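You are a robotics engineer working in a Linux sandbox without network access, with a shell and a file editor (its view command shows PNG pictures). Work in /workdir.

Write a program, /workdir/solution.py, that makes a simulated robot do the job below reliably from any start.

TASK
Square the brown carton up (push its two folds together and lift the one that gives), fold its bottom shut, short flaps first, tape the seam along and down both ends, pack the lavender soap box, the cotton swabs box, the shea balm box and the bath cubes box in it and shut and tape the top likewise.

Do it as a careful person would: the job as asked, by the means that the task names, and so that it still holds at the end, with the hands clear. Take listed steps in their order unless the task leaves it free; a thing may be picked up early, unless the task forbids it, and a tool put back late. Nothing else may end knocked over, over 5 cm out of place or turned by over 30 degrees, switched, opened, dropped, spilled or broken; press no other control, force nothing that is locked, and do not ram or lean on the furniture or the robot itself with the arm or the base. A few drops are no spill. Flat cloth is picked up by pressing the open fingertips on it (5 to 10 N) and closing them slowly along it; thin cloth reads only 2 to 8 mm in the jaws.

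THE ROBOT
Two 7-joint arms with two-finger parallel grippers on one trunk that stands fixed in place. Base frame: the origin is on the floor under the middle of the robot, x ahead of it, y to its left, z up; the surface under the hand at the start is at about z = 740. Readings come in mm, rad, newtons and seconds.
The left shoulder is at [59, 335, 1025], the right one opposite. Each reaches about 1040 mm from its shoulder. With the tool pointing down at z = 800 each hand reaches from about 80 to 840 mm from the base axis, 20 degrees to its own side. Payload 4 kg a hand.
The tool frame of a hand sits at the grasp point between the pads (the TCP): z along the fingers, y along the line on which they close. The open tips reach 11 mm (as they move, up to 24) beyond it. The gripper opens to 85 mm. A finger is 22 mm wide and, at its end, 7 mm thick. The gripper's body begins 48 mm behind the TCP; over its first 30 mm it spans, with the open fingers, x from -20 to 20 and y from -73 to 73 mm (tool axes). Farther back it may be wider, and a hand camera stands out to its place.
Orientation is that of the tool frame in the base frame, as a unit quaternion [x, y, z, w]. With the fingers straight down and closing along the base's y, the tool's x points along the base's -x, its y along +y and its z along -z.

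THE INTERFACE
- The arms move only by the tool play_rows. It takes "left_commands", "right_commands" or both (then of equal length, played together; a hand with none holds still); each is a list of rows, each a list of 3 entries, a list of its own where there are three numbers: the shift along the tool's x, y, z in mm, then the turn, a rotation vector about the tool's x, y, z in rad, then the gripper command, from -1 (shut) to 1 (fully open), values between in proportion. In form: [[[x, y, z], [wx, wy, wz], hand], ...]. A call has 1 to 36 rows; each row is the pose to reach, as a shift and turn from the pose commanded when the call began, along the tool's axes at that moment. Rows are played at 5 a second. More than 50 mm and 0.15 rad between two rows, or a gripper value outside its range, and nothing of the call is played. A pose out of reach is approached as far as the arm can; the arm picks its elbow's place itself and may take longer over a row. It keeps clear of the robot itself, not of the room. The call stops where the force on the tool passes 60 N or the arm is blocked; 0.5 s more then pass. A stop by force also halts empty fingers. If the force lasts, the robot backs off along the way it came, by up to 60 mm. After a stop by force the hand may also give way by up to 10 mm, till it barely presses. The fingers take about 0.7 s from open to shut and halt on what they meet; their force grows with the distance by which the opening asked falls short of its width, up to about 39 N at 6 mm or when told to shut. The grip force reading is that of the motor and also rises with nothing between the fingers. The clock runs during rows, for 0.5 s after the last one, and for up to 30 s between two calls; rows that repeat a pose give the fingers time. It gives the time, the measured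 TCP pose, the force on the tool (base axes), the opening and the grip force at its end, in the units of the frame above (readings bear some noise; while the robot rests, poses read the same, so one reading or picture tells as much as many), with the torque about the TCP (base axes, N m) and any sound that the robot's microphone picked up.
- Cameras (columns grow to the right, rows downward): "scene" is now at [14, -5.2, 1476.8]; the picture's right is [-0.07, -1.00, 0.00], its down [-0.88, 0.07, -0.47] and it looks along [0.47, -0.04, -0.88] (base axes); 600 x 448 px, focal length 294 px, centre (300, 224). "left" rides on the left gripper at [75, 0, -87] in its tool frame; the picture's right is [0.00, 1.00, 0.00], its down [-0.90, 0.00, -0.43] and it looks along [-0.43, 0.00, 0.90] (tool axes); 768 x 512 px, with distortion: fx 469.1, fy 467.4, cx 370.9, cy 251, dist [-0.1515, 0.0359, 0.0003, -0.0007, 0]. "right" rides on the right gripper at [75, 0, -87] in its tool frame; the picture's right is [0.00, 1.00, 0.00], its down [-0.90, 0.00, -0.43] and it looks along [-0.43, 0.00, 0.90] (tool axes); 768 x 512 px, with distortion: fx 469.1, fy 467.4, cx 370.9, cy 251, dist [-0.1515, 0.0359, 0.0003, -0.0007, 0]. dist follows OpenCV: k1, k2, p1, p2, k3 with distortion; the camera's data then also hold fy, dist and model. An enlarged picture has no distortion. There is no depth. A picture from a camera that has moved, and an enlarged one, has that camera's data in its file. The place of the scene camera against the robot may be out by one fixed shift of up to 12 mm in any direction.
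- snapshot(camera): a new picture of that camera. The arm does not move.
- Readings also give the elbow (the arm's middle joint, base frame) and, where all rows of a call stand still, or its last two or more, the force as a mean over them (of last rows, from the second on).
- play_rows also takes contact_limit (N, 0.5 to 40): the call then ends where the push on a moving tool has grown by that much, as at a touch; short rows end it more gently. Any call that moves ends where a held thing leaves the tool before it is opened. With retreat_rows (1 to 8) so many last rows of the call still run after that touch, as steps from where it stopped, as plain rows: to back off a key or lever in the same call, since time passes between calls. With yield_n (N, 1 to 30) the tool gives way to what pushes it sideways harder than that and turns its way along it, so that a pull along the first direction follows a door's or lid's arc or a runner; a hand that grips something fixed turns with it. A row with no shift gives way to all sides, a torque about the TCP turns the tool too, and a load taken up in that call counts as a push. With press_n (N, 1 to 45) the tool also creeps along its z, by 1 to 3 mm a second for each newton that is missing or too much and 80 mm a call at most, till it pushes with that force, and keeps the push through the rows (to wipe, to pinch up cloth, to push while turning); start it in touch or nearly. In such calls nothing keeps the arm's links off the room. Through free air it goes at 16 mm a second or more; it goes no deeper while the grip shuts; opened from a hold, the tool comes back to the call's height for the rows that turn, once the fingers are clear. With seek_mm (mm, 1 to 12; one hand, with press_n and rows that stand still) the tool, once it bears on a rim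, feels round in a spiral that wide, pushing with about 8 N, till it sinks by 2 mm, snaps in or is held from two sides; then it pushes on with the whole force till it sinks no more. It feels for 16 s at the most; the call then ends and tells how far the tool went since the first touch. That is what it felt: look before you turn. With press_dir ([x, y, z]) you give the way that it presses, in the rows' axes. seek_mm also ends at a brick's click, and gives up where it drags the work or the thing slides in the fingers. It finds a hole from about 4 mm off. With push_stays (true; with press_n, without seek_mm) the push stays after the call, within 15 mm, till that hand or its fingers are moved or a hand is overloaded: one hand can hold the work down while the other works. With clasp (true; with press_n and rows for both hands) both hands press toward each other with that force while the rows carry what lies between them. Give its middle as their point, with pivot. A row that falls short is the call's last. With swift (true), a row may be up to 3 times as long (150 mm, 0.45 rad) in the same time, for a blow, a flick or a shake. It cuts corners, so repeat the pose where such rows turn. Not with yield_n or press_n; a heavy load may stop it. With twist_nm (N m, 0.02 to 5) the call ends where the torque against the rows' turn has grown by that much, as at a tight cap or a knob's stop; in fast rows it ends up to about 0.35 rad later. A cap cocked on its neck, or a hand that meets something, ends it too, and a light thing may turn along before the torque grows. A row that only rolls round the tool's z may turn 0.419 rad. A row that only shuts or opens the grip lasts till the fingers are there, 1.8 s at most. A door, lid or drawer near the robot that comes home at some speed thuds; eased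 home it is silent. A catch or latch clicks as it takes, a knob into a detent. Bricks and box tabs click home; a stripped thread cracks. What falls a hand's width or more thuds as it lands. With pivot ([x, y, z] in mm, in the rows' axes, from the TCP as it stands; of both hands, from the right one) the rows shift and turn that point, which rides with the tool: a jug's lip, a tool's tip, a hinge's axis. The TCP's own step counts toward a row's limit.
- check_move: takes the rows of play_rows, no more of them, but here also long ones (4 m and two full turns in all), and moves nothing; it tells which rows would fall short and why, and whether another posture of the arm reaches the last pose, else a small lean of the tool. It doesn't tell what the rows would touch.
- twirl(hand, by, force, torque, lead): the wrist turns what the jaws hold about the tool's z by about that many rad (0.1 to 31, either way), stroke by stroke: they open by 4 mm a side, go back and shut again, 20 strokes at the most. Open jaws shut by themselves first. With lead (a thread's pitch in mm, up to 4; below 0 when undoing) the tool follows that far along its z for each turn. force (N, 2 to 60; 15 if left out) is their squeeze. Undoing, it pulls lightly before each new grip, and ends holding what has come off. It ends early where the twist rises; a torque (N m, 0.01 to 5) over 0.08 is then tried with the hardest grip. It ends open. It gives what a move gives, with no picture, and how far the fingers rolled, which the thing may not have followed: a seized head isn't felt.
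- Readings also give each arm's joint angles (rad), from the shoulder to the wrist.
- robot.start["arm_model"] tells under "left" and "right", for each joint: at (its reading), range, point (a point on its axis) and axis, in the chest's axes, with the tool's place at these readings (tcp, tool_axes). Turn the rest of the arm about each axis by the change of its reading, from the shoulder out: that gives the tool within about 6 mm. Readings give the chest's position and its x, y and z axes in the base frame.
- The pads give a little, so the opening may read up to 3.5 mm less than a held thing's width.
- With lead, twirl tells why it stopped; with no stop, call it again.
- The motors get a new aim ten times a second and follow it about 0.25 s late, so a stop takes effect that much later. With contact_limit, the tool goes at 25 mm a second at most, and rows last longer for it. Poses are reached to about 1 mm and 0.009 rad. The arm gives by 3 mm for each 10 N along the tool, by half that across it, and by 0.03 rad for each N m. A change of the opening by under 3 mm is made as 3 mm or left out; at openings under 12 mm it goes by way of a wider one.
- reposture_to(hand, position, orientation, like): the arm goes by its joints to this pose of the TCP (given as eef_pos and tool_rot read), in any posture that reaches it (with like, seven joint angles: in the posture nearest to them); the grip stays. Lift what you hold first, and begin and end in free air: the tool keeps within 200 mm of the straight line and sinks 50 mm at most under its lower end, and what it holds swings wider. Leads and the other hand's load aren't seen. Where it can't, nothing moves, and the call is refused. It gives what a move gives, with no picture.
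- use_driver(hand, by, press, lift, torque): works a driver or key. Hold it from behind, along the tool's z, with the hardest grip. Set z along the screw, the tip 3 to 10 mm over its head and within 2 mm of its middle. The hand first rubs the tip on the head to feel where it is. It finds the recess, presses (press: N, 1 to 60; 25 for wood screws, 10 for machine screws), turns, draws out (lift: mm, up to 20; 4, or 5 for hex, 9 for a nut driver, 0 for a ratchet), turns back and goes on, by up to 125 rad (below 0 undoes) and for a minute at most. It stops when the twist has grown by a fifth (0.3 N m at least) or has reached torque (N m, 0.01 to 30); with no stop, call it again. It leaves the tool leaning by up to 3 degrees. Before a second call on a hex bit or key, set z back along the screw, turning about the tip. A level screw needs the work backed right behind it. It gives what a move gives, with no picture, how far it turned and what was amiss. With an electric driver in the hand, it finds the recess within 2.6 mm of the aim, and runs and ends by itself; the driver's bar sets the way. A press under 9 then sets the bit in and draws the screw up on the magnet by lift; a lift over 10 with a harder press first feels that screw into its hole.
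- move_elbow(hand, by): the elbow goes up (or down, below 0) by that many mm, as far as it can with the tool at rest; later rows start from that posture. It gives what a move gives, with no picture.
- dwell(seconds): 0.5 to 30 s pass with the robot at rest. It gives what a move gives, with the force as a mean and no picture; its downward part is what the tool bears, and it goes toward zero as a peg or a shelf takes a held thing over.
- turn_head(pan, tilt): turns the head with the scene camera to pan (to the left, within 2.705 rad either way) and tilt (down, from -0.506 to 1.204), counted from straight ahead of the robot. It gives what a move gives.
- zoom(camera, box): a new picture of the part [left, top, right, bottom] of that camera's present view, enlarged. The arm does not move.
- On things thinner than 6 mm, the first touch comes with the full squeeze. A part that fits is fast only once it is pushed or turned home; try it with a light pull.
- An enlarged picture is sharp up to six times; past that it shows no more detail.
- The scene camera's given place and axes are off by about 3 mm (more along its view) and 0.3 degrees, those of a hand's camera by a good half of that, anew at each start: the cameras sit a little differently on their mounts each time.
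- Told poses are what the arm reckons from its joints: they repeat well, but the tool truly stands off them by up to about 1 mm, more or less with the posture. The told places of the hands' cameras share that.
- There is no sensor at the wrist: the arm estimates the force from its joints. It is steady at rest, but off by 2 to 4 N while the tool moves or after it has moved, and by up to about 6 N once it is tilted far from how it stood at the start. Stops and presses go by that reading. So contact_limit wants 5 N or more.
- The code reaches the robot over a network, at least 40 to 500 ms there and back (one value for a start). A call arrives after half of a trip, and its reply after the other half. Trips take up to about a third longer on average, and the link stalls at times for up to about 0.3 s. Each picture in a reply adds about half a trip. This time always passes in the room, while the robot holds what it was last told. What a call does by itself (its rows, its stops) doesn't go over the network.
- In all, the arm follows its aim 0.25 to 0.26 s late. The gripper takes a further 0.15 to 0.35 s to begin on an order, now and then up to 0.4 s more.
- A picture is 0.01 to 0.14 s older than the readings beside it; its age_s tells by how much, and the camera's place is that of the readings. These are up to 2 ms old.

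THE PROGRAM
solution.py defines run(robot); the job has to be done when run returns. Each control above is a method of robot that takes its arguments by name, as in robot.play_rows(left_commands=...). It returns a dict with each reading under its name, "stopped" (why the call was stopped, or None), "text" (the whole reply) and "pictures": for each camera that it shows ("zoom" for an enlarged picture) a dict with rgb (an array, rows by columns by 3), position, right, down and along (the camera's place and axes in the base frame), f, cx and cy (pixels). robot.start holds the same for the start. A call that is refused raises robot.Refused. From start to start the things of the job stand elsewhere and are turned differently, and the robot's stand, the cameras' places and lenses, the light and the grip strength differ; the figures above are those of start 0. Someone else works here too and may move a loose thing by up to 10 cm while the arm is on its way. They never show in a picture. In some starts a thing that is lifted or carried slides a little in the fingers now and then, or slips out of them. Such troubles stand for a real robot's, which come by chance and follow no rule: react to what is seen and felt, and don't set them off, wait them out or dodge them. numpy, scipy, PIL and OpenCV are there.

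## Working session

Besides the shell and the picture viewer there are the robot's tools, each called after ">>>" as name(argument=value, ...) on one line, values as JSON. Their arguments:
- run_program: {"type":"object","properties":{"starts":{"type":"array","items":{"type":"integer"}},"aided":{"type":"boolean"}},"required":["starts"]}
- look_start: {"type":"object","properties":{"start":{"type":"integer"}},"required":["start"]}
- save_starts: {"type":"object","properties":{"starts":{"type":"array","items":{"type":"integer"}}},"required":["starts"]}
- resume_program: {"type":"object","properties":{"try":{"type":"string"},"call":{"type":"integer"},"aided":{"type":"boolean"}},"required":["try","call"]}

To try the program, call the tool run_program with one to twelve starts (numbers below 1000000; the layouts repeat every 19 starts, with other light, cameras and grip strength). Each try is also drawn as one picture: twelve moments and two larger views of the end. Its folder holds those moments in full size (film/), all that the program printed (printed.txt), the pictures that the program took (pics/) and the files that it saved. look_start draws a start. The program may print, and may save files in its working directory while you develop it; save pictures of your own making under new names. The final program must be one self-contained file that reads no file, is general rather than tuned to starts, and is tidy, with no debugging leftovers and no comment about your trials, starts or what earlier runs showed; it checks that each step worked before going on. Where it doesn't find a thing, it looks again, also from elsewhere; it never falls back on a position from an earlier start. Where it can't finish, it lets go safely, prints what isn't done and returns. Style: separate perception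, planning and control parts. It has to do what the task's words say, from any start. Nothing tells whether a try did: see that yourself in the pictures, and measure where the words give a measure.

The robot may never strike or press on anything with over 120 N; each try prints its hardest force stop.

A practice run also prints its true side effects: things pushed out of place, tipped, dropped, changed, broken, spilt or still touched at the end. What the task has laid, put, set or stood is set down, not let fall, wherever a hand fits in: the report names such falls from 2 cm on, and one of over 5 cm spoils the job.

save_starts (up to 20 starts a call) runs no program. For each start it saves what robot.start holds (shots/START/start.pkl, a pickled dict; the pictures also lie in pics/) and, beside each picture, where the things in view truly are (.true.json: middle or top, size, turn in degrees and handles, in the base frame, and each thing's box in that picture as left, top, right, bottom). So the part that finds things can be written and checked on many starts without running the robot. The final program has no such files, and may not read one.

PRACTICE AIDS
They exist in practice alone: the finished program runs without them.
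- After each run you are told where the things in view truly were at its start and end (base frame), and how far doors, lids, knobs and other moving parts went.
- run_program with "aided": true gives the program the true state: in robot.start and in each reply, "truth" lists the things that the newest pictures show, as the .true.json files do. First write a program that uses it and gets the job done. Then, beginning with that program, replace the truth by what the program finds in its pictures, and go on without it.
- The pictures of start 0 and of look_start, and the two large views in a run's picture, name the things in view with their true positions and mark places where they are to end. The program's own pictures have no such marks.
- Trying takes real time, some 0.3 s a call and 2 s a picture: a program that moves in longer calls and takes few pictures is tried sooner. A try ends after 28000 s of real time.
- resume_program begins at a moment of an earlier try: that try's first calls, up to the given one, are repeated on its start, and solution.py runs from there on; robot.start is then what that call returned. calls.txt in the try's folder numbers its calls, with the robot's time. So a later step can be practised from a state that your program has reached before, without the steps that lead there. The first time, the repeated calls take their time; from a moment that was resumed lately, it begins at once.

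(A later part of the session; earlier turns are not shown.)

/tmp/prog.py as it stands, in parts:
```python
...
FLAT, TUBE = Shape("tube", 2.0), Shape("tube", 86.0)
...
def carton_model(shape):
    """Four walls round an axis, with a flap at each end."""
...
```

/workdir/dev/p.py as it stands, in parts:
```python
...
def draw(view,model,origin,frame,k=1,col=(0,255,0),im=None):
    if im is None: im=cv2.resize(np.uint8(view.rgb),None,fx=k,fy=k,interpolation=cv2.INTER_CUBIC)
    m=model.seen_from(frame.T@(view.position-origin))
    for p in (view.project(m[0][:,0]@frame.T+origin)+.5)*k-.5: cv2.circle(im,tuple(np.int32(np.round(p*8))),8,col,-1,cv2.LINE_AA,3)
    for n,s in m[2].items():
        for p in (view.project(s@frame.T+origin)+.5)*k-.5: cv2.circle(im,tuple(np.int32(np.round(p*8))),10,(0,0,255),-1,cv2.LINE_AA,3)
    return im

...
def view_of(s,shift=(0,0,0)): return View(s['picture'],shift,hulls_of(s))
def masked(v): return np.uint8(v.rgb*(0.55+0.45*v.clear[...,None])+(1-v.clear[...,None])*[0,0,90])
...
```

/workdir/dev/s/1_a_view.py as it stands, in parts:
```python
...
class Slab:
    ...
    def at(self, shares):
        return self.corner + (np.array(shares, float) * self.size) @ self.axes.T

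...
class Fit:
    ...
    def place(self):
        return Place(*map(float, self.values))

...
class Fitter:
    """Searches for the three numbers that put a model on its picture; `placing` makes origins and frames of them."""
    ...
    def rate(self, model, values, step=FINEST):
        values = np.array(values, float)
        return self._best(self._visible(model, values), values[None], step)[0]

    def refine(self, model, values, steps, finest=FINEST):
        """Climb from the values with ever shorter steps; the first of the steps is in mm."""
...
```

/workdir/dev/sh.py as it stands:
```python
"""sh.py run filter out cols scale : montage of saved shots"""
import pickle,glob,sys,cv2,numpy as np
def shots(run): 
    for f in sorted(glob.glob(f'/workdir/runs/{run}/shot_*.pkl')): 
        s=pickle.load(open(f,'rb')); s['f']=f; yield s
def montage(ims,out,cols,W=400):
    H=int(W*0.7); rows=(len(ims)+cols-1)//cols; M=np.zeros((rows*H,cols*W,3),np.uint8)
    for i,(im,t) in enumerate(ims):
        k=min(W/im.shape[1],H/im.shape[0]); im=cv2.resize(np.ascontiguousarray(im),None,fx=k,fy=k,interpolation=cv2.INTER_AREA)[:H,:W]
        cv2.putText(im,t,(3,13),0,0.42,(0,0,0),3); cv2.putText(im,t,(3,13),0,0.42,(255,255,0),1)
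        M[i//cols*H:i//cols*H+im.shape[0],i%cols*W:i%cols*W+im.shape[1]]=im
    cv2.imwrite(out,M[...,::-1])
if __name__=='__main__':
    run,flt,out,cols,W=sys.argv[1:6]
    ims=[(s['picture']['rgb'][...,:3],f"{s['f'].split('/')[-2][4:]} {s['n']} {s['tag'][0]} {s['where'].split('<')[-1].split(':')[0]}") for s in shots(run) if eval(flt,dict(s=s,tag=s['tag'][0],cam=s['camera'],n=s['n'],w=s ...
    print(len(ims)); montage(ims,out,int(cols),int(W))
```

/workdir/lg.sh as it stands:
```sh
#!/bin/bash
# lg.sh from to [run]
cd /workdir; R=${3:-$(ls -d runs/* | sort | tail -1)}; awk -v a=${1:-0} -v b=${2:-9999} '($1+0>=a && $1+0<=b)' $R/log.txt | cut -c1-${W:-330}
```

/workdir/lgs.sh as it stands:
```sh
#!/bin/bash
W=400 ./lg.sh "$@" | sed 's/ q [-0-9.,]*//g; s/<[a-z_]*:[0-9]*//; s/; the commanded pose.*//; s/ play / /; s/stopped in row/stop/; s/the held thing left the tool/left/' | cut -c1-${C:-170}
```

```bash
cd /workdir; cat lgs.sh; sed -n '/^249 /,/^331 /p' runs/059_start117/log.txt | sed 's/ q [-0-9.,]*//g; s/<do:1723//; s/ [A-Z]*F=-*[0-9]*//g; s/ [A-Z]W=[0-9]*//g' | cut -c1-215 | grep -v ' move \| repo '; python3 dev/sh.py 059_start117 "n>=249 and n<=335" /tmp/a.png 6 300
```

```text
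#!/bin/bash
W=400 ./lg.sh "$@" | sed 's/ q [-0-9.,]*//g; s/<[a-z_]*:[0-9]*//; s/; the commanded pose.*//; s/ play / /; s/stopped in row/stop/; s/the held thing left the tool/left/' | cut -c1-${C:-170}
249 616s play aside:1750<pack:2194 |l 430,211,1034 e -0.3,1.1,-0.7 F 0,-2,1
250 0s zoom look:1756<pack:2186 F[519.0, -159.0, 792.0] y-140.0 t90
   > carton (469 -100 -139.9) upright 90 [0, 0, 0] err [ 0.4  0.  -0. ] [e0.38 c0.00 n199 s36 [ 469.2 -100.2 -139.9] 0.2s]
251 0s zoom pack:2188 F[519.0, -159.0, 792.0] y-140.0 t90
   > goods bath(418 296 29.5)36  [e0.53 c0.89 n96 s120  1.2s]
252 621s play take_box:2127<pack:2191 |l 421,291,933 e -0.7,0.4,-1.7 F -0,-1,2
253 0s snap take_box:2128<pack:2191 F[519.0, -159.0, 792.0] y-140.0 t90
   > box bath(417 295 209.2)36 err [-0.5 -0.1  0.2] [e0.54 c0.55 n81 s74  0.5s]
254 624s play take_box:2127<pack:2191 |l 419,290,843 e -1.0,0.2,-1.5 F 1,-0,1
255 0s snap take_box:2128<pack:2191 F[519.0, -159.0, 792.0] y-140.0 t90
   > box bath(417 295 209.5)36 err [-0.3  0.1  0.5] [e0.50 c0.79 n80 s94  0.5s]
256 628s play take_box:2132<pack:2191 |l 419,290,828 e -0.8,-0.1,-1.8 F 1,1,2
257 629s play take_box:2133<pack:2191 |l 419,290,811 e -0.2,-0.0,-1.5 F 1,1,-0
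258 631s play take_box:2134<pack:2191 |l 419,290,783 e -0.5,-0.1,-1.7 F -1,0,2
259 0s snap take_box:2136<pack:2191 F[519.0, -159.0, 792.0] y-140.0 t90
   > box bath(417 295 209.2)36 err [-0.5 -0.2  0.2] [e0.42 c0.89 n78 s89  0.3s]
260 634s play take_box:2139<pack:2191 |l 419,290,783 e -0.6,-0.0,-1.6 F -1,0,2 op 41.6/8
261 636s play put_in:2168<pack:2192 |l 418,290,984 e -1.2,0.8,-1.5 F 1,0,0 op 41.6/8
262 0s zoom confirm:1760<put_in:2169 F[519.0, -159.0, 792.0] y-140.0 t90
   > carton_moved False  [e0.38 c0.00 n199 s36 [ 469.2 -100.2 -139.9] 0.2s]
263 640s play put_in:2170<pack:2192 |l 433,-43,984 e 0.0,0.0,0.0 F 1,1,3 ## stopped in row 13 (left hand): the held thing left the tool; the commanded pose is now the measured one
264 642s play withdraw:1743<let_go:1734 |l 432,-43,1035 e -0.4,0.3,0.0 F 0,2,1
265 643s play withdraw:1743<let_go:1734 |r 428,-520,1065 e -0.5,0.2,-0.2 F 1,1,1
266 648s play aside:1750<let_go:1734 |l 430,209,1036 e -0.2,-0.7,0.9 F 1,-1,2 |r 430,-520,1034 e -0.2,-0.3,-0.5 F 1,1,1
267 0s zoom look:1756<pack:2186 F[519.0, -159.0, 792.0] y-140.0 t90
   > carton (469 -100 -139.9) upright 90 [0, 0, 0] err [ 0.2 -0.2 -0. ] [e0.36 c0.00 n199 s33 [ 469.2 -100.  -139.9] 0.2s]
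268 0s zoom pack:2188 F[519.0, -159.0, 792.0] y-140.0 t90
269 654s turn pack:2188
270 0s snap pack:2188 F[519.0, -159.0, 792.0] y-140.0 t90
271 0s zoom pack:2188 F[519.0, -159.0, 792.0] y-140.0 t90
   > goods bath(427 15 -55.4)36  [e0.23 c0.44 n83 s22  1.2s] [e0.25 c0.47 n75 s23  1.1s] [e0.09 c0.11 n71 s10  1.1s] [e0.40 c0.59 n101 s62  4.9s] [e0.57 c0.65 n101 s93  0.2s]
272 662s play take_box:2127<pack:2191 |l 399,-4,931 e -0.2,-0.9,0.1 F -0,1,3
273 0s snap take_box:2128<pack:2191 F[519.0, -159.0, 792.0] y-140.0 t90
   > box bath(425 14 125.0)36 err [-0.2  0.1 -0. ] [e0.60 c0.69 n82 s92  0.5s]
274 666s play take_box:2127<pack:2191 |l 411,-1,896 e 0.0,0.0,0.0 F 0,-1,8 ## stops so far: 1, the hardest at 80 N / stopped in row 8 (left hand): the force on the tool passed its limit at 80 N (the readings are fro
275 669s play withdraw:1740<let_go:1734 |l 416,-4,915 e 4.6,-2.8,18.2 F 4,3,30 op 86.8/4 ## stops so far: 1, the hardest at 80 N
276 672s play withdraw:1743<let_go:1734 |l 414,-1,1034 e 0.7,0.2,-1.0 F 1,2,1 ## stops so far: 1, the hardest at 80 N
277 674s play withdraw:1743<let_go:1734 |r 430,-520,1065 e -0.0,0.5,-0.2 F 0,-0,1 ## stops so far: 1, the hardest at 80 N
278 676s play aside:1750<let_go:1734 |l 432,210,1036 e 1.5,-0.2,0.6 F 1,1,2 |r 430,-520,1034 e 0.2,0.2,-0.9 F 0,1,2 ## stops so far: 1, the hardest at 80 N
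279 0s zoom look:1756<pack:2186 F[528.0, -158.0, 792.0] y-141.0 t90
   > carton (480 -98 -141.4) upright 90 [0, 0, 0] err [-0.6  0.5 -0.1] [e0.37 c0.00 n197 s33 [ 480.2  -98.  -141.4] 0.2s]
280 0s zoom pack:2188 F[528.0, -158.0, 792.0] y-141.0 t90
281 682s turn pack:2188 ## stops so far: 1, the hardest at 80 N
282 0s snap pack:2188 F[528.0, -158.0, 792.0] y-141.0 t90
283 0s zoom pack:2188 F[528.0, -158.0, 792.0] y-141.0 t90
   > goods bath(426 15 -55.2)36  [e0.23 c0.45 n84 s22  1.2s] [e0.24 c0.45 n83 s22  1.1s] [e0.09 c0.13 n70 s16  1.0s] [e0.41 c0.48 n100 s54  5.0s] [e0.57 c0.58 n100 s85  0.2s]
284 691s play take_box:2127<pack:2191 |l 421,13,930 e 0.6,1.3,-0.4 F 1,0,-0 ## stops so far: 1, the hardest at 80 N
285 0s snap take_box:2128<pack:2191 F[528.0, -158.0, 792.0] y-141.0 t90
   > box bath(425 15 125.1)36 err [ 0.4 -0.4  0.1] [e0.57 c0.67 n80 s90  0.5s]
286 695s play take_box:2127<pack:2191 |l 420,13,840 e 0.2,1.8,-0.4 F 0,2,-1 ## stops so far: 1, the hardest at 80 N
287 0s snap take_box:2128<pack:2191 F[537.0, -172.0, 792.0] y-142.0 t90
   > box bath(425 15 125.1)36 err [ 0.4 -0.4  0.1] [e0.49 c0.58 n80 s64  0.5s]
288 699s play take_box:2132<pack:2191 |l 420,13,824 e -0.4,1.7,-1.2 F 0,1,2 ## stops so far: 1, the hardest at 80 N
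289 700s play take_box:2133<pack:2191 |l 420,13,808 e -0.3,1.9,-0.7 F 1,2,0 ## stops so far: 1, the hardest at 80 N
290 702s play take_box:2134<pack:2191 |l 420,13,780 e -0.3,2.0,-0.4 F -1,-2,0 ## stops so far: 1, the hardest at 80 N
291 0s snap take_box:2136<pack:2191 F[540.0, -176.0, 792.0] y-142.0 t90
   > box bath(425 14 124.8)36 err [ 0.2 -0.3 -0.2] [e0.43 c0.76 n78 s72  0.3s]
292 706s play take_box:2139<pack:2191 |l 420,13,781 e -0.0,2.3,-0.1 F -1,-2,3 op 41.6/7 ## stops so far: 1, the hardest at 80 N
293 708s play put_in:2168<pack:2192 |l 420,12,984 e 0.2,0.7,-1.3 F 2,1,0 op 41.6/7 ## stops so far: 1, the hardest at 80 N
294 0s zoom confirm:1760<put_in:2169 F[540.0, -176.0, 792.0] y-142.0 t90
   > carton_moved True  [e0.33 c0.00 n160 s21 [ 492.  -115.2 -142.5] 0.2s]
295 710s play withdraw:1743<let_go:1734 |r 430,-520,1063 e -0.3,0.3,-0.9 F 0,-0,1 ## stops so far: 1, the hardest at 80 N
296 711s play return_box:2157<let_go:1734 |l 420,12,984 e 0.2,0.7,-1.6 F 2,0,0 op 41.6/7 ## stops so far: 1, the hardest at 80 N
297 713s play return_box:2158<let_go:1734 |l 420,12,984 e 0.2,0.7,-1.6 F 2,0,0 op 41.6/7 ## stops so far: 1, the hardest at 80 N
298 715s play return_box:2159<let_go:1734 |l 419,13,809 e -1.0,1.7,-1.4 F -0,-0,0 op 41.6/7 ## stops so far: 1, the hardest at 80 N
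299 718s play set_down:2147<return_box:2160 |l 420,13,780 e 0.0,0.0,0.0 F -0,-1,4 op 41.6/7 ## stops so far: 1, the hardest at 80 N / stopped in row 8 (left hand): the force on the tool changed by as much as was ask
300 720s play set_down:2149<return_box:2160 |l 420,13,780 e 0.0,0.0,0.0 F -0,-1,4 ## stops so far: 1, the hardest at 80 N
301 722s play return_box:2161<let_go:1734 |l 420,13,931 e 0.2,0.3,0.8 F 0,0,1 ## stops so far: 1, the hardest at 80 N
302 724s play aside:1750<let_go:1734 |l 430,210,1035 e 0.3,0.3,0.3 F 1,2,1 |r 430,-520,1035 e 0.3,-0.2,0.4 F 1,-1,1 ## stops so far: 1, the hardest at 80 N
303 0s zoom look:1756<pack:2186 F[540.0, -176.0, 792.0] y-142.0 t90
   > carton (492 -115 -142.4) upright 90 [0, 0, 0] err [ 0.4 -0.7 -0.1] [e0.33 c0.00 n196 s27 [ 491.8 -115.2 -142.4] 0.3s]
304 0s zoom pack:2188 F[540.0, -176.0, 792.0] y-142.0 t90
305 730s turn pack:2188 ## stops so far: 1, the hardest at 80 N
306 0s snap pack:2188 F[540.0, -176.0, 792.0] y-142.0 t90
307 0s zoom pack:2188 F[540.0, -176.0, 792.0] y-142.0 t90
   > goods bath(424 16 -55.2)36  [e0.23 c0.45 n80 s22  1.2s] [e0.24 c0.44 n78 s22  1.1s] [e0.09 c0.11 n71 s10  1.1s] [e0.41 c0.44 n100 s44  5.1s] [e0.55 c0.49 n100 s71  0.2s]
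308 740s play take_box:2127<pack:2191 |l 420,14,931 e 0.4,0.5,0.6 F 2,2,2 ## stops so far: 1, the hardest at 80 N
309 0s snap take_box:2128<pack:2191 F[540.0, -176.0, 792.0] y-142.0 t90
   > box bath(423 16 125.2)36 err [-0.2  0.1  0.2] [e0.56 c0.53 n80 s66  0.5s]
310 743s play take_box:2127<pack:2191 |l 418,13,841 e -0.2,0.7,0.2 F 1,1,0 ## stops so far: 1, the hardest at 80 N
311 0s snap take_box:2128<pack:2191 F[540.0, -176.0, 792.0] y-142.0 t90
   > box bath(423 16 125.2)36 err [-0.2  0.5  0.2] [e0.48 c0.60 n80 s71  0.5s]
312 746s play take_box:2132<pack:2191 |l 418,13,826 e 0.4,0.5,0.4 F 1,1,1 ## stops so far: 1, the hardest at 80 N
313 748s play take_box:2133<pack:2191 |l 419,12,809 e 0.8,-0.4,0.2 F 1,0,1 ## stops so far: 1, the hardest at 80 N
314 750s play take_box:2134<pack:2191 |l 418,12,781 e 0.5,-0.5,-0.0 F 0,0,3 ## stops so far: 1, the hardest at 80 N
315 0s snap take_box:2136<pack:2191 F[540.0, -176.0, 792.0] y-142.0 t90
   > box bath(423 16 125.2)36 err [-0.6 -0.   0.2] [e0.40 c0.77 n78 s76  0.3s]
316 753s play take_box:2139<pack:2191 |l 419,12,781 e 0.8,-0.4,0.5 F 0,0,3 op 41.6/8 ## stops so far: 1, the hardest at 80 N
317 755s play put_in:2168<pack:2192 |l 418,12,986 e 0.6,0.3,0.7 F 1,2,2 op 41.6/8 ## stops so far: 1, the hardest at 80 N
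318 0s zoom confirm:1760<put_in:2169 F[540.0, -176.0, 792.0] y-142.0 t90
   > carton_moved False  [e0.34 c0.00 n154 s23 [ 492.5 -115.2 -142.6] 0.2s]
319 762s play put_in:2170<pack:2192 |l 459,-141,985 e 0.8,-0.2,-0.4 F -1,1,0 op 41.6/8 ## stops so far: 1, the hardest at 80 N
320 769s play set_down:2147<put_in:2171 |l 459,-141,828 e 0.5,0.1,2.3 F 0,1,4 op 41.6/8 ## stops so far: 1, the hardest at 80 N
321 771s play set_down:2149<put_in:2171 |l 459,-142,826 e 0.6,-0.3,0.1 F 1,1,0 ## stops so far: 1, the hardest at 80 N
322 774s play put_in:2172<pack:2192 |l 458,-142,986 e -0.3,-0.5,0.7 F 0,0,0 ## stops so far: 1, the hardest at 80 N
323 776s play see_packed:2178<pack:2193 |l 458,-142,986 e 0.6,-0.1,0.4 F -0,-0,0 ## stops so far: 1, the hardest at 80 N
324 0s snap see_packed:2179<pack:2193 F[540.0, -176.0, 792.0] y-142.0 t90
   > packed_box bath(454 -145 -52.8)36 err [-0.  -0.2  0.2] [e0.68 c0.84 n81 s111  0.4s]
325 780s play aside:1750<pack:2194 |l 430,211,1035 e -0.5,0.9,-0.1 F 2,-0,0 ## stops so far: 1, the hardest at 80 N
326 0s zoom look:1756<fold_shut:1954 F[540.0, -176.0, 792.0] y-142.0 t90
   > carton (492 -116 -142.4) upright 90 [0, 0, 0] err [ 0.   0.  -0.1] [e0.34 c0.00 n197 s27 [ 492.5 -115.5 -142.4] 0.2s]
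327 783s play fold_short_flaps:1932<fold_shut:1957 |l 624,-40,965 e 0.3,-0.1,-0.1 F 2,-0,-0 op 0.0/34 |r 442,-196,974 e 0.4,0.1,0.4 F 1,-0,1 ## stops so far: 1, the hardest at 80 N
328 0s zoom confirm:1760<fold_short_flaps:1933 F[540.0, -176.0, 792.0] y-142.0 t90
   > carton_moved False  [e0.34 c0.00 n185 s26 [ 492.5 -115.2 -142.4] 0.2s]
329 785s play fold_short_flaps:1934<fold_shut:1957 |l 624,-39,915 e 0.4,0.3,0.1 F 0,0,2 op 0.0/34 |r 443,-196,914 e 1.0,0.3,0.4 F -0,0,1 ## stops so far: 1, the hardest at 80 N
330 789s play fold_short_flaps:1937<fold_shut:1957 |l 608,-50,905 e 0.0,0.0,0.0 F 3,1,-1 op 0.0/32 |r 456,-187,903 e 0.0,0.0,0.0 F -5,-3,3 ## stops so far: 2, the hardest at 80 N / stopped in row 19 (right hand): th
331 791s play withdraw:1743<let_go:1734 |l 621,-31,954 e 0.5,1.6,0.2 F 2,1,-0 op 0.0/34 ## stops so far: 2, the hardest at 80 N
30
```

View /tmp/a.png

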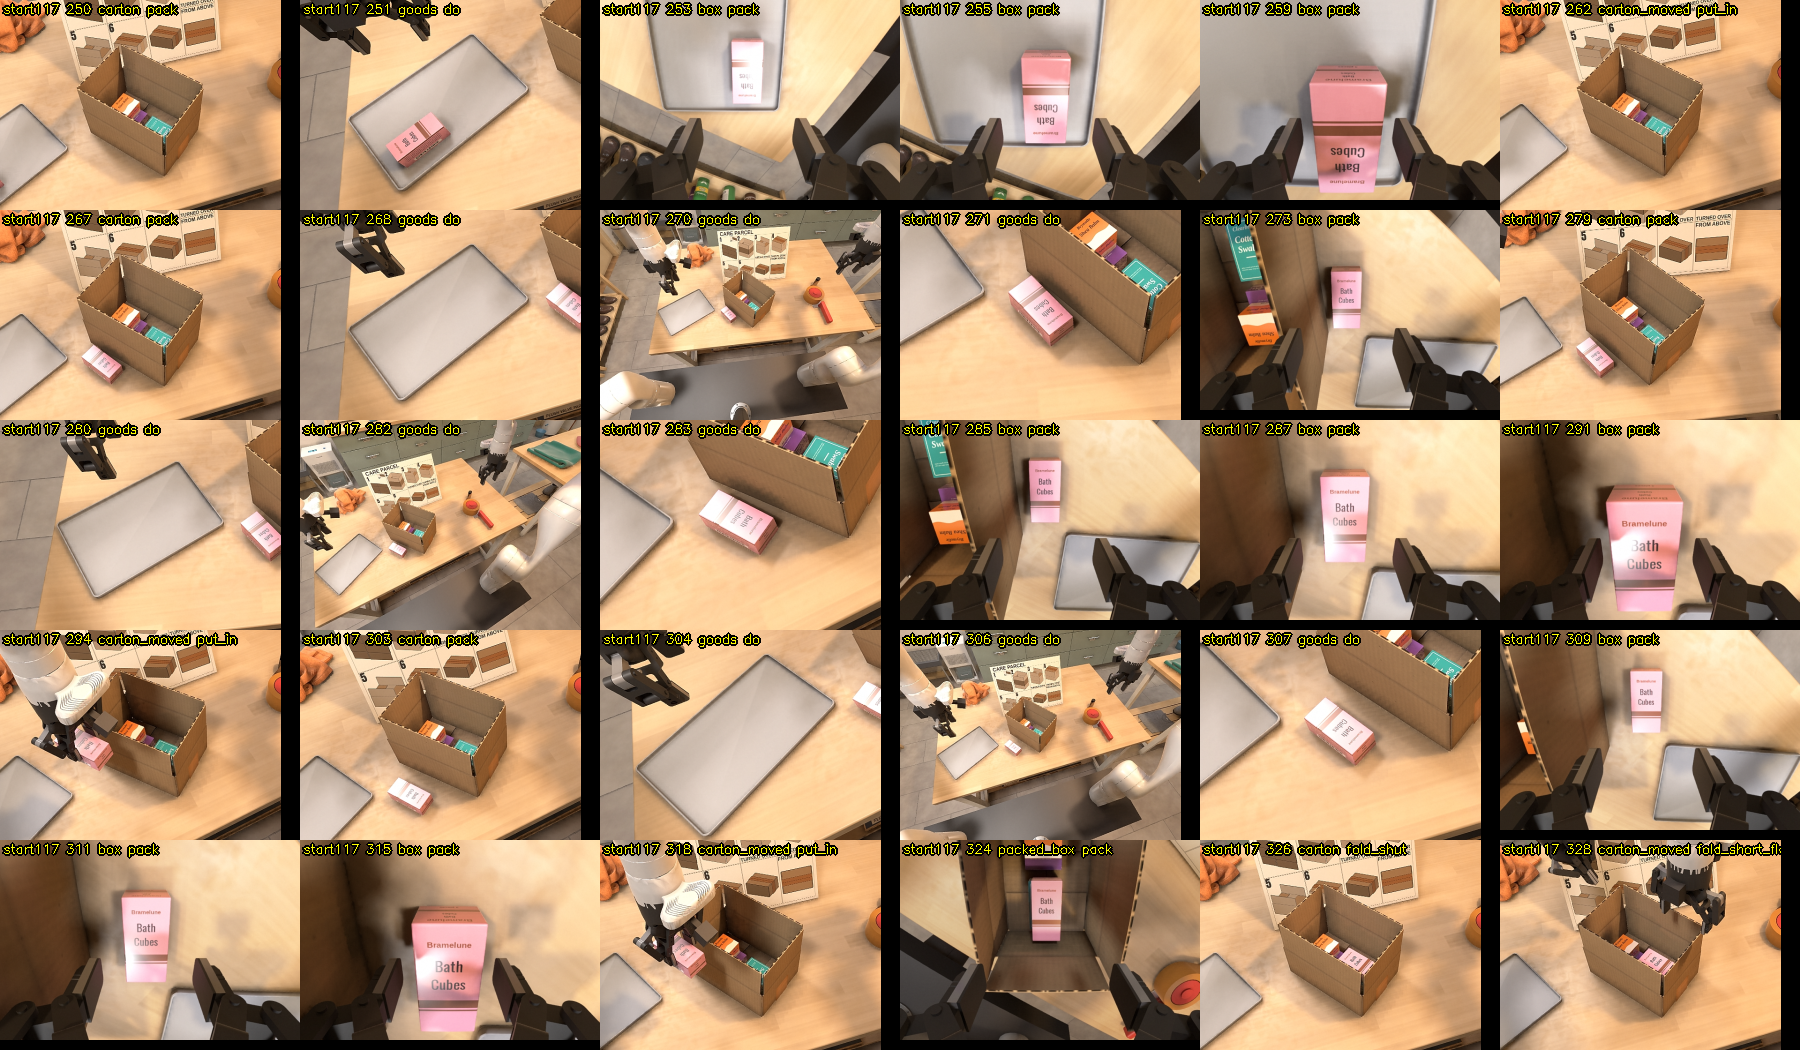

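```bash
cd /workdir; f() { sed -n "/^$1 /,/^$2 /p" runs/059_start109/log.txt | sed 's/ q [-0-9.,]*//g; s/<do:1723//; s/ [A-Z]*F=-*[0-9]*//g; s/ [A-Z]W=[0-9]*//g; s/; the commanded.*//' | cut -c1-200 | grep -v ' move \| repo \| zoom \| snap '; }; f 91 101; echo ...; f 296 335; grep untaped runs/059_start109/log.txt | cut -c1-200;  python3 dev/sh.py 059_start109 "tag=='untaped' or 300<n<335" /tmp/a.png 5 360
```

```text
91 248s play take_gun:1984<tape:2112 |r 476,-522,774 e 0.5,0.4,0.1 F 1,0,0
92 250s play take_gun:1986<tape:2112 |r 476,-522,774 e 0.3,0.1,0.3 F 0,-0,0 op 22.0/43 T 0.01,-0.29,0.10
93 252s play take_gun:1987<tape:2112 |r 475,-522,896 e 0.0,0.0,0.0 F 1,0,-1 op 0.0/34 ## stopped in row 7 (right hand): the held thing left the tool
94 254s play withdraw:1743<let_go:1734 |l 430,210,1065 e -0.2,0.5,0.5 F -0,1,-2
95 257s play withdraw:1743<let_go:1734 |r 463,-525,1036 e 0.2,-0.6,0.7 F -0,1,-1 op 0.0/35
96 259s play aside:1750<let_go:1734 |l 430,210,1035 e 0.1,0.1,-0.1 F 0,2,-1 |r 430,-520,1035 e -0.2,-0.3,0.3 F 1,1,-1
   > find_gun (511 -497 4.8) err [ 2.6 -5.9  0.8] [e0.55 c0.95 n247 s127  0.5s]
98 262s play take_gun:1976<tape:2112 |r 468,-517,924 e 0.3,0.1,0.0 F 1,-1,-0
   > lying_gun (510 -491 4.4) err [1.8 0.1 0.4] [e0.57 c0.80 n211 s99  0.5s]
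100 266s play take_gun:1976<tape:2112 |r 466,-511,924 e -0.1,-0.8,0.1 F 0,-0,-0
...
   > carton_moved False  [e0.45 c0.00 n199 s50 [ 461.8 -110.2 -139.7] 0.2s]
297 715s play put_in:2170<pack:2192 |l 429,-139,986 e 0.5,0.1,0.3 F 0,2,-2 op 49.1/13
298 723s play set_down:2147<put_in:2171 |l 428,-138,809 e 0.0,1.0,0.3 F 0,3,0 op 49.1/13
299 725s play set_down:2147<put_in:2171 |l 428,-138,792 e -0.2,0.2,3.1 F 1,3,4 op 49.1/13
300 727s play set_down:2149<put_in:2171 |l 428,-138,792 e -0.2,0.2,3.1 F 1,2,0
301 730s play put_in:2172<pack:2192 |l 429,-138,986 e 0.7,0.7,0.8 F -0,2,-3
302 733s play see_packed:2178<pack:2193 |l 430,-137,986 e 0.5,0.9,0.7 F -2,2,-3
   > packed_box cott(422 -143 -50.4)40 err [ 0.7  1.  -0.4] [e0.67 c0.91 n82 s122  0.4s]
304 737s play aside:1750<pack:2194 |l 432,210,1036 e 2.1,-0.5,0.6 F -1,2,-0
   > carton (462 -110 -139.7) upright 90 [0, 0, 0] err [0.7 0.4 0.6] [e0.45 c0.00 n199 s49 [ 461.8 -110.2 -139.7] 0.2s]
307 743s turn pack:2188
   > goods bath(533 202 -98.0)36  [e0.35 c0.36 n49 s33  1.0s] [e0.36 c0.36 n77 s44  0.9s] [e0.36 c0.36 n77 s44  0.8s] [e0.62 c0.69 n97 s106  1.1s] [e0.29 c0.14 n38 s22  4.0s] [e0.20 c0.31 n34 s14  3.8
309 761s play see_packed:2178<pack:2193 |l 495,-83,986 e 0.6,-0.6,0.9 F 2,2,-1
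   > packed_box None  [e0.42 c0.06 n61 s30  0.3s] [e0.37 c0.04 n63 s29  0.1s] [e0.37 c0.04 n63 s29  0.1s]
311 768s play see_packed:2178<pack:2193 |l 430,-138,986 e 0.7,0.1,0.9 F 1,2,-0
   > packed_box None  [e0.35 c0.03 n50 s29  0.3s] [e0.41 c0.00 n60 s34  0.1s] [e0.41 c0.00 n60 s34  0.1s]
313 771s play aside:1750<pack:2194 |l 431,210,1037 e 1.3,0.2,1.8 F 0,2,-2
314 773s play withdraw:1743<let_go:1734 |l 432,210,1068 e 1.1,0.1,1.4 F -1,3,-2
315 775s play withdraw:1743<let_go:1734 |r 430,-520,1065 e 0.2,-1.0,-0.3 F 0,1,-1
316 779s play aside:1750<let_go:1734 |l 432,210,1036 e 1.5,-0.4,0.8 F 0,2,1 |r 430,-521,1035 e 0.0,-1.3,-0.1 F 1,0,-0
   > carton (464 -110 -139.7) upright 90 [0, 0, 0] err [-0.5  1.7  0.6] [e0.45 c0.00 n199 s50 [ 463.5 -110.5 -139.7] 0.2s]
   > goods shea(675 273 -97.6)40 bath(535 202 -98.0)36  [e0.46 c0.46 n77 s56  1.0s] [e0.60 c0.69 n97 s105  1.2s]
319 786s play take_box:2127<pack:2191 |l 682,271,939 e 1.1,-0.9,0.8 F -1,2,-0
   > box shea(677 273 -98.0)40 err [-0.4  0.7  0. ] [e0.60 c0.39 n65 s66  0.5s]
321 790s play take_box:2127<pack:2191 |l 684,272,849 e 1.2,0.2,0.5 F -1,1,-0
   > box shea(677 273 -98.3)40 err [ 0.1  0.6 -0.3] [e0.57 c0.41 n68 s65  0.6s]
323 793s play take_box:2132<pack:2191 |l 685,272,834 e 1.5,-0.1,1.1 F 0,2,1
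324 794s play take_box:2133<pack:2191 |l 685,272,817 e 1.9,-0.4,1.2 F -0,1,-1
325 796s play take_box:2134<pack:2191 |l 685,272,789 e 1.2,-0.2,1.3 F 2,2,1
   > box shea(678 272 -98.7)40 err [-0.5 -0.4 -0.7] [e0.39 c0.56 n69 s59  0.4s]
327 799s play take_box:2139<pack:2191 |l 685,272,790 e 1.4,-0.4,1.8 F 2,1,3 op 47.6/14
328 802s play put_in:2168<pack:2192 |l 685,272,987 e 1.6,-0.7,1.2 F -0,2,-2 op 47.6/14
   > carton_moved False  [e0.45 c0.00 n199 s50 [ 463.5 -110.5 -139.6] 0.2s]
330 806s play put_in:2170<pack:2192 |l 498,-82,986 e 0.8,-0.2,0.8 F -0,2,-2 op 47.6/14
331 814s play set_down:2147<put_in:2171 |l 497,-82,827 e 0.0,0.0,0.0 F 2,1,2 op 47.6/14 ## stopped in row 34 (left hand): the force on the tool changed by as much as was asked
332 816s play set_down:2149<put_in:2171 |l 497,-82,827 e 0.0,0.0,0.0 F 1,1,1
333 819s play put_in:2172<pack:2192 |l 498,-83,985 e 0.3,-0.4,-0.7 F -0,2,-0
334 822s play see_packed:2178<pack:2193 |l 497,-82,985 e 0.4,0.2,-0.8 F 1,2,-0
   > untaped the seam on the right  [e0.32 c0.00 n161 s19 [ 446.5  -82.8 -139.5] 0.3s] [e0.27 c0.00 n162 s11 [ 447.2  -81.8 -139.3] 0.2s]
   > untaped   [e0.31 c0.00 n161 s19 [ 445.8  -82.  -139.5] 0.3s] [e0.28 c0.00 n163 s13 [ 447.8  -82.8 -140.3] 0.2s]
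   > untaped the seam on the right  [e0.24 c0.00 n135 s6 [ 463.8 -108.  -140.2] 0.2s] [e0.26 c0.00 n135 s8 [ 462.2 -110.5 -140. ] 0.2s]
   > untaped   [e0.23 c0.00 n135 s5 [ 463.5 -108.8 -140.2] 0.2s] [e0.25 c0.00 n135 s7 [ 461.8 -110.8 -140.1] 0.2s]
20
```

View /tmp/a.png

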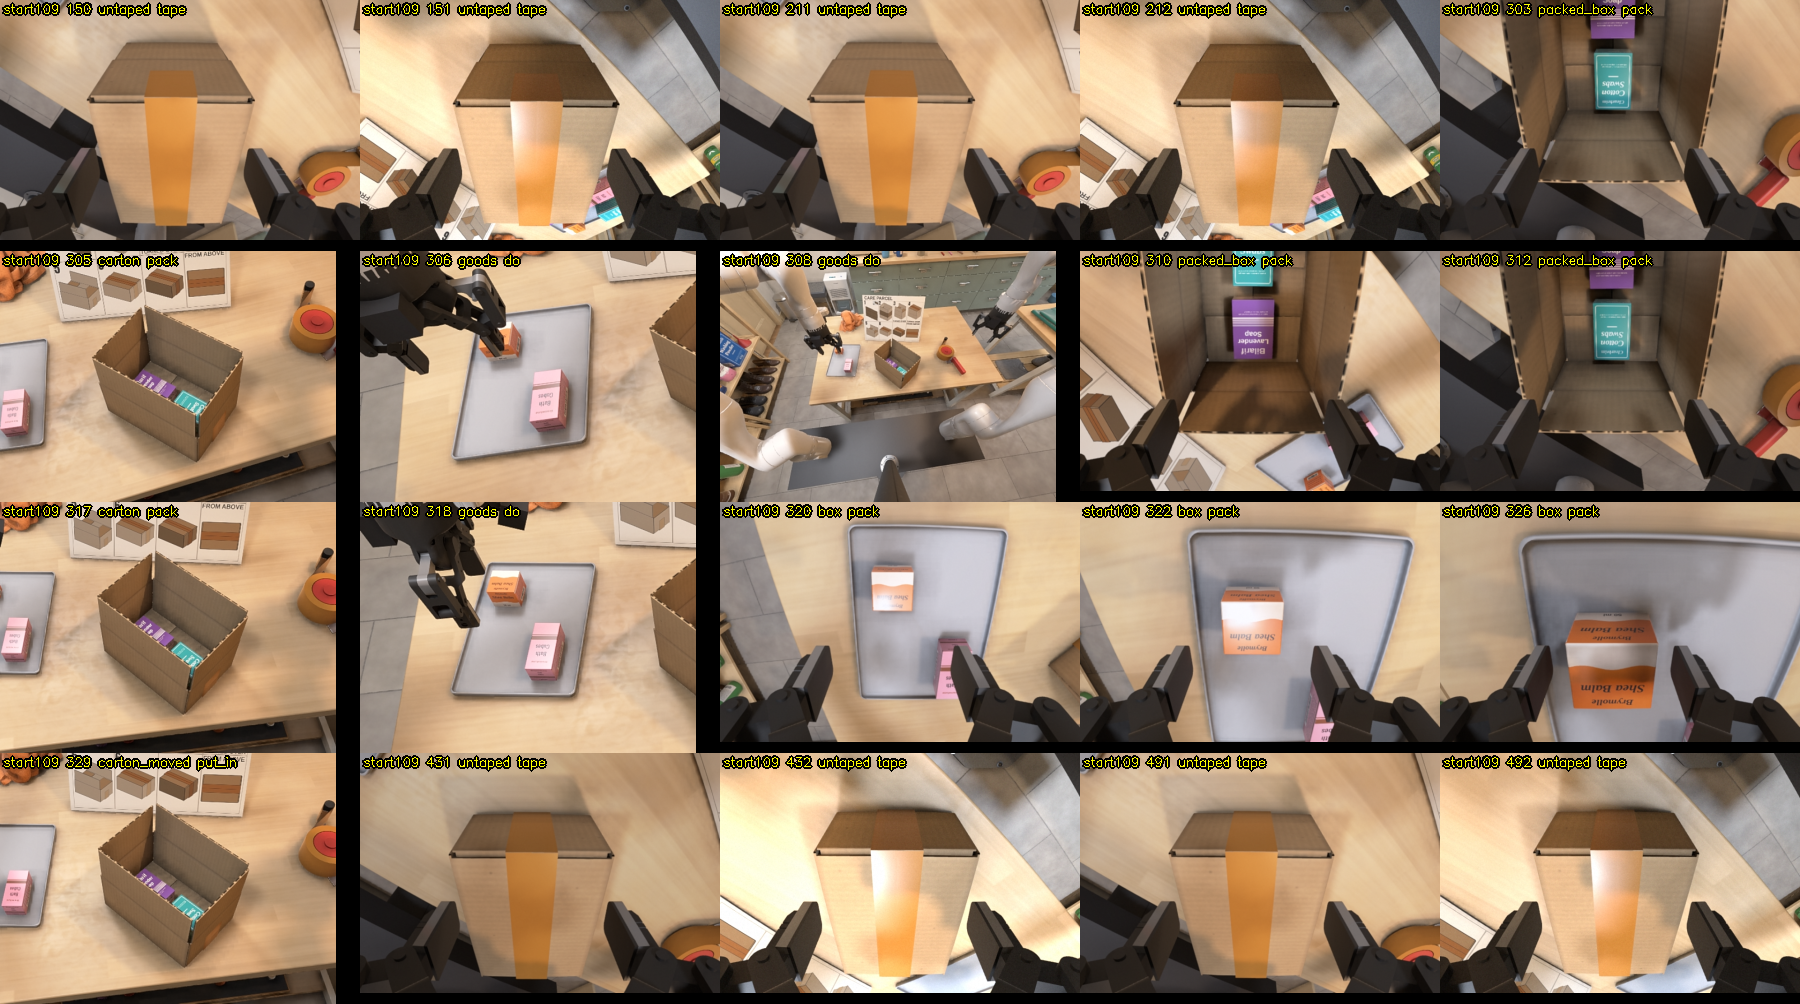

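```bash
cd /workdir; export OMP_NUM_THREADS=1 OPENBLAS_NUM_THREADS=1; grep '   > survey' runs/059_start110/log.txt; cat > dev/m14.py <<'E'
exec(open('/workdir/dev/p.py').read())
s=[s for s in shots('059_start110') if s['tag'][0]=='survey'][0]
v=view_of(s); m=carton_model(FLAT); F=Fitter([v]); im=cv2.resize(masked(v),None,fx=2,fy=2,interpolation=cv2.INTER_CUBIC)
for val in [(479,-196,-69),(174,-386,-91)]:
    f=F.refine(m,val,(6,6,2)); print(f); draw(v,m,f.place.at(),f.place.frame,2,im=im)
    for st in (12,6): print(F.rate(m,f.values,st))
cv2.imwrite('/tmp/a.png',im[...,::-1])
E
python3 dev/m14.py
```

```text
   > survey (174 -390 -90.8) (506 -544 -19.1)   (506 -544 -19.1) (606 175 16.0) (719 -240 -90.6) (301 -165 0.2)
Fit(values=array([ 478.1, -192.1,  -68.1]), score=np.float64(12.220628337230416), edges=np.float64(0.2895349554128337), colour=np.float64(0.49230769230769234), seen=np.float64(133.2562609408237))
Fit(values=array([ 478.1, -192.1,  -68.1]), score=np.float64(7.661784335082502), edges=np.float64(0.2544053898536417), colour=np.float64(0.49230769321057916), seen=np.float64(136.15156448939663))
Fit(values=array([ 478.1, -192.1,  -68.1]), score=np.float64(11.076702614905205), edges=np.float64(0.2816025002190657), colour=np.float64(0.49230769185624884), seen=np.float64(132.28884024026465))
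Fit(values=array([ 173.6, -390.3,  -90.8]), score=np.float64(13.781280613114902), edges=np.float64(0.2301710243083758), colour=np.float64(0.8223584493001302), seen=np.float64(79.98670304449286))
Fit(values=array([ 173.6, -390.3,  -90.8]), score=np.float64(5.588670450615478), edges=np.float64(0.1736242954719483), colour=np.float64(0.7122824264295173), seen=np.float64(79.24997471849312))
Fit(values=array([ 173.6, -390.3,  -90.8]), score=np.float64(10.497237308702179), edges=np.float64(0.20679318367268115), colour=np.float64(0.7804469773263643), seen=np.float64(78.85755767413954))
```

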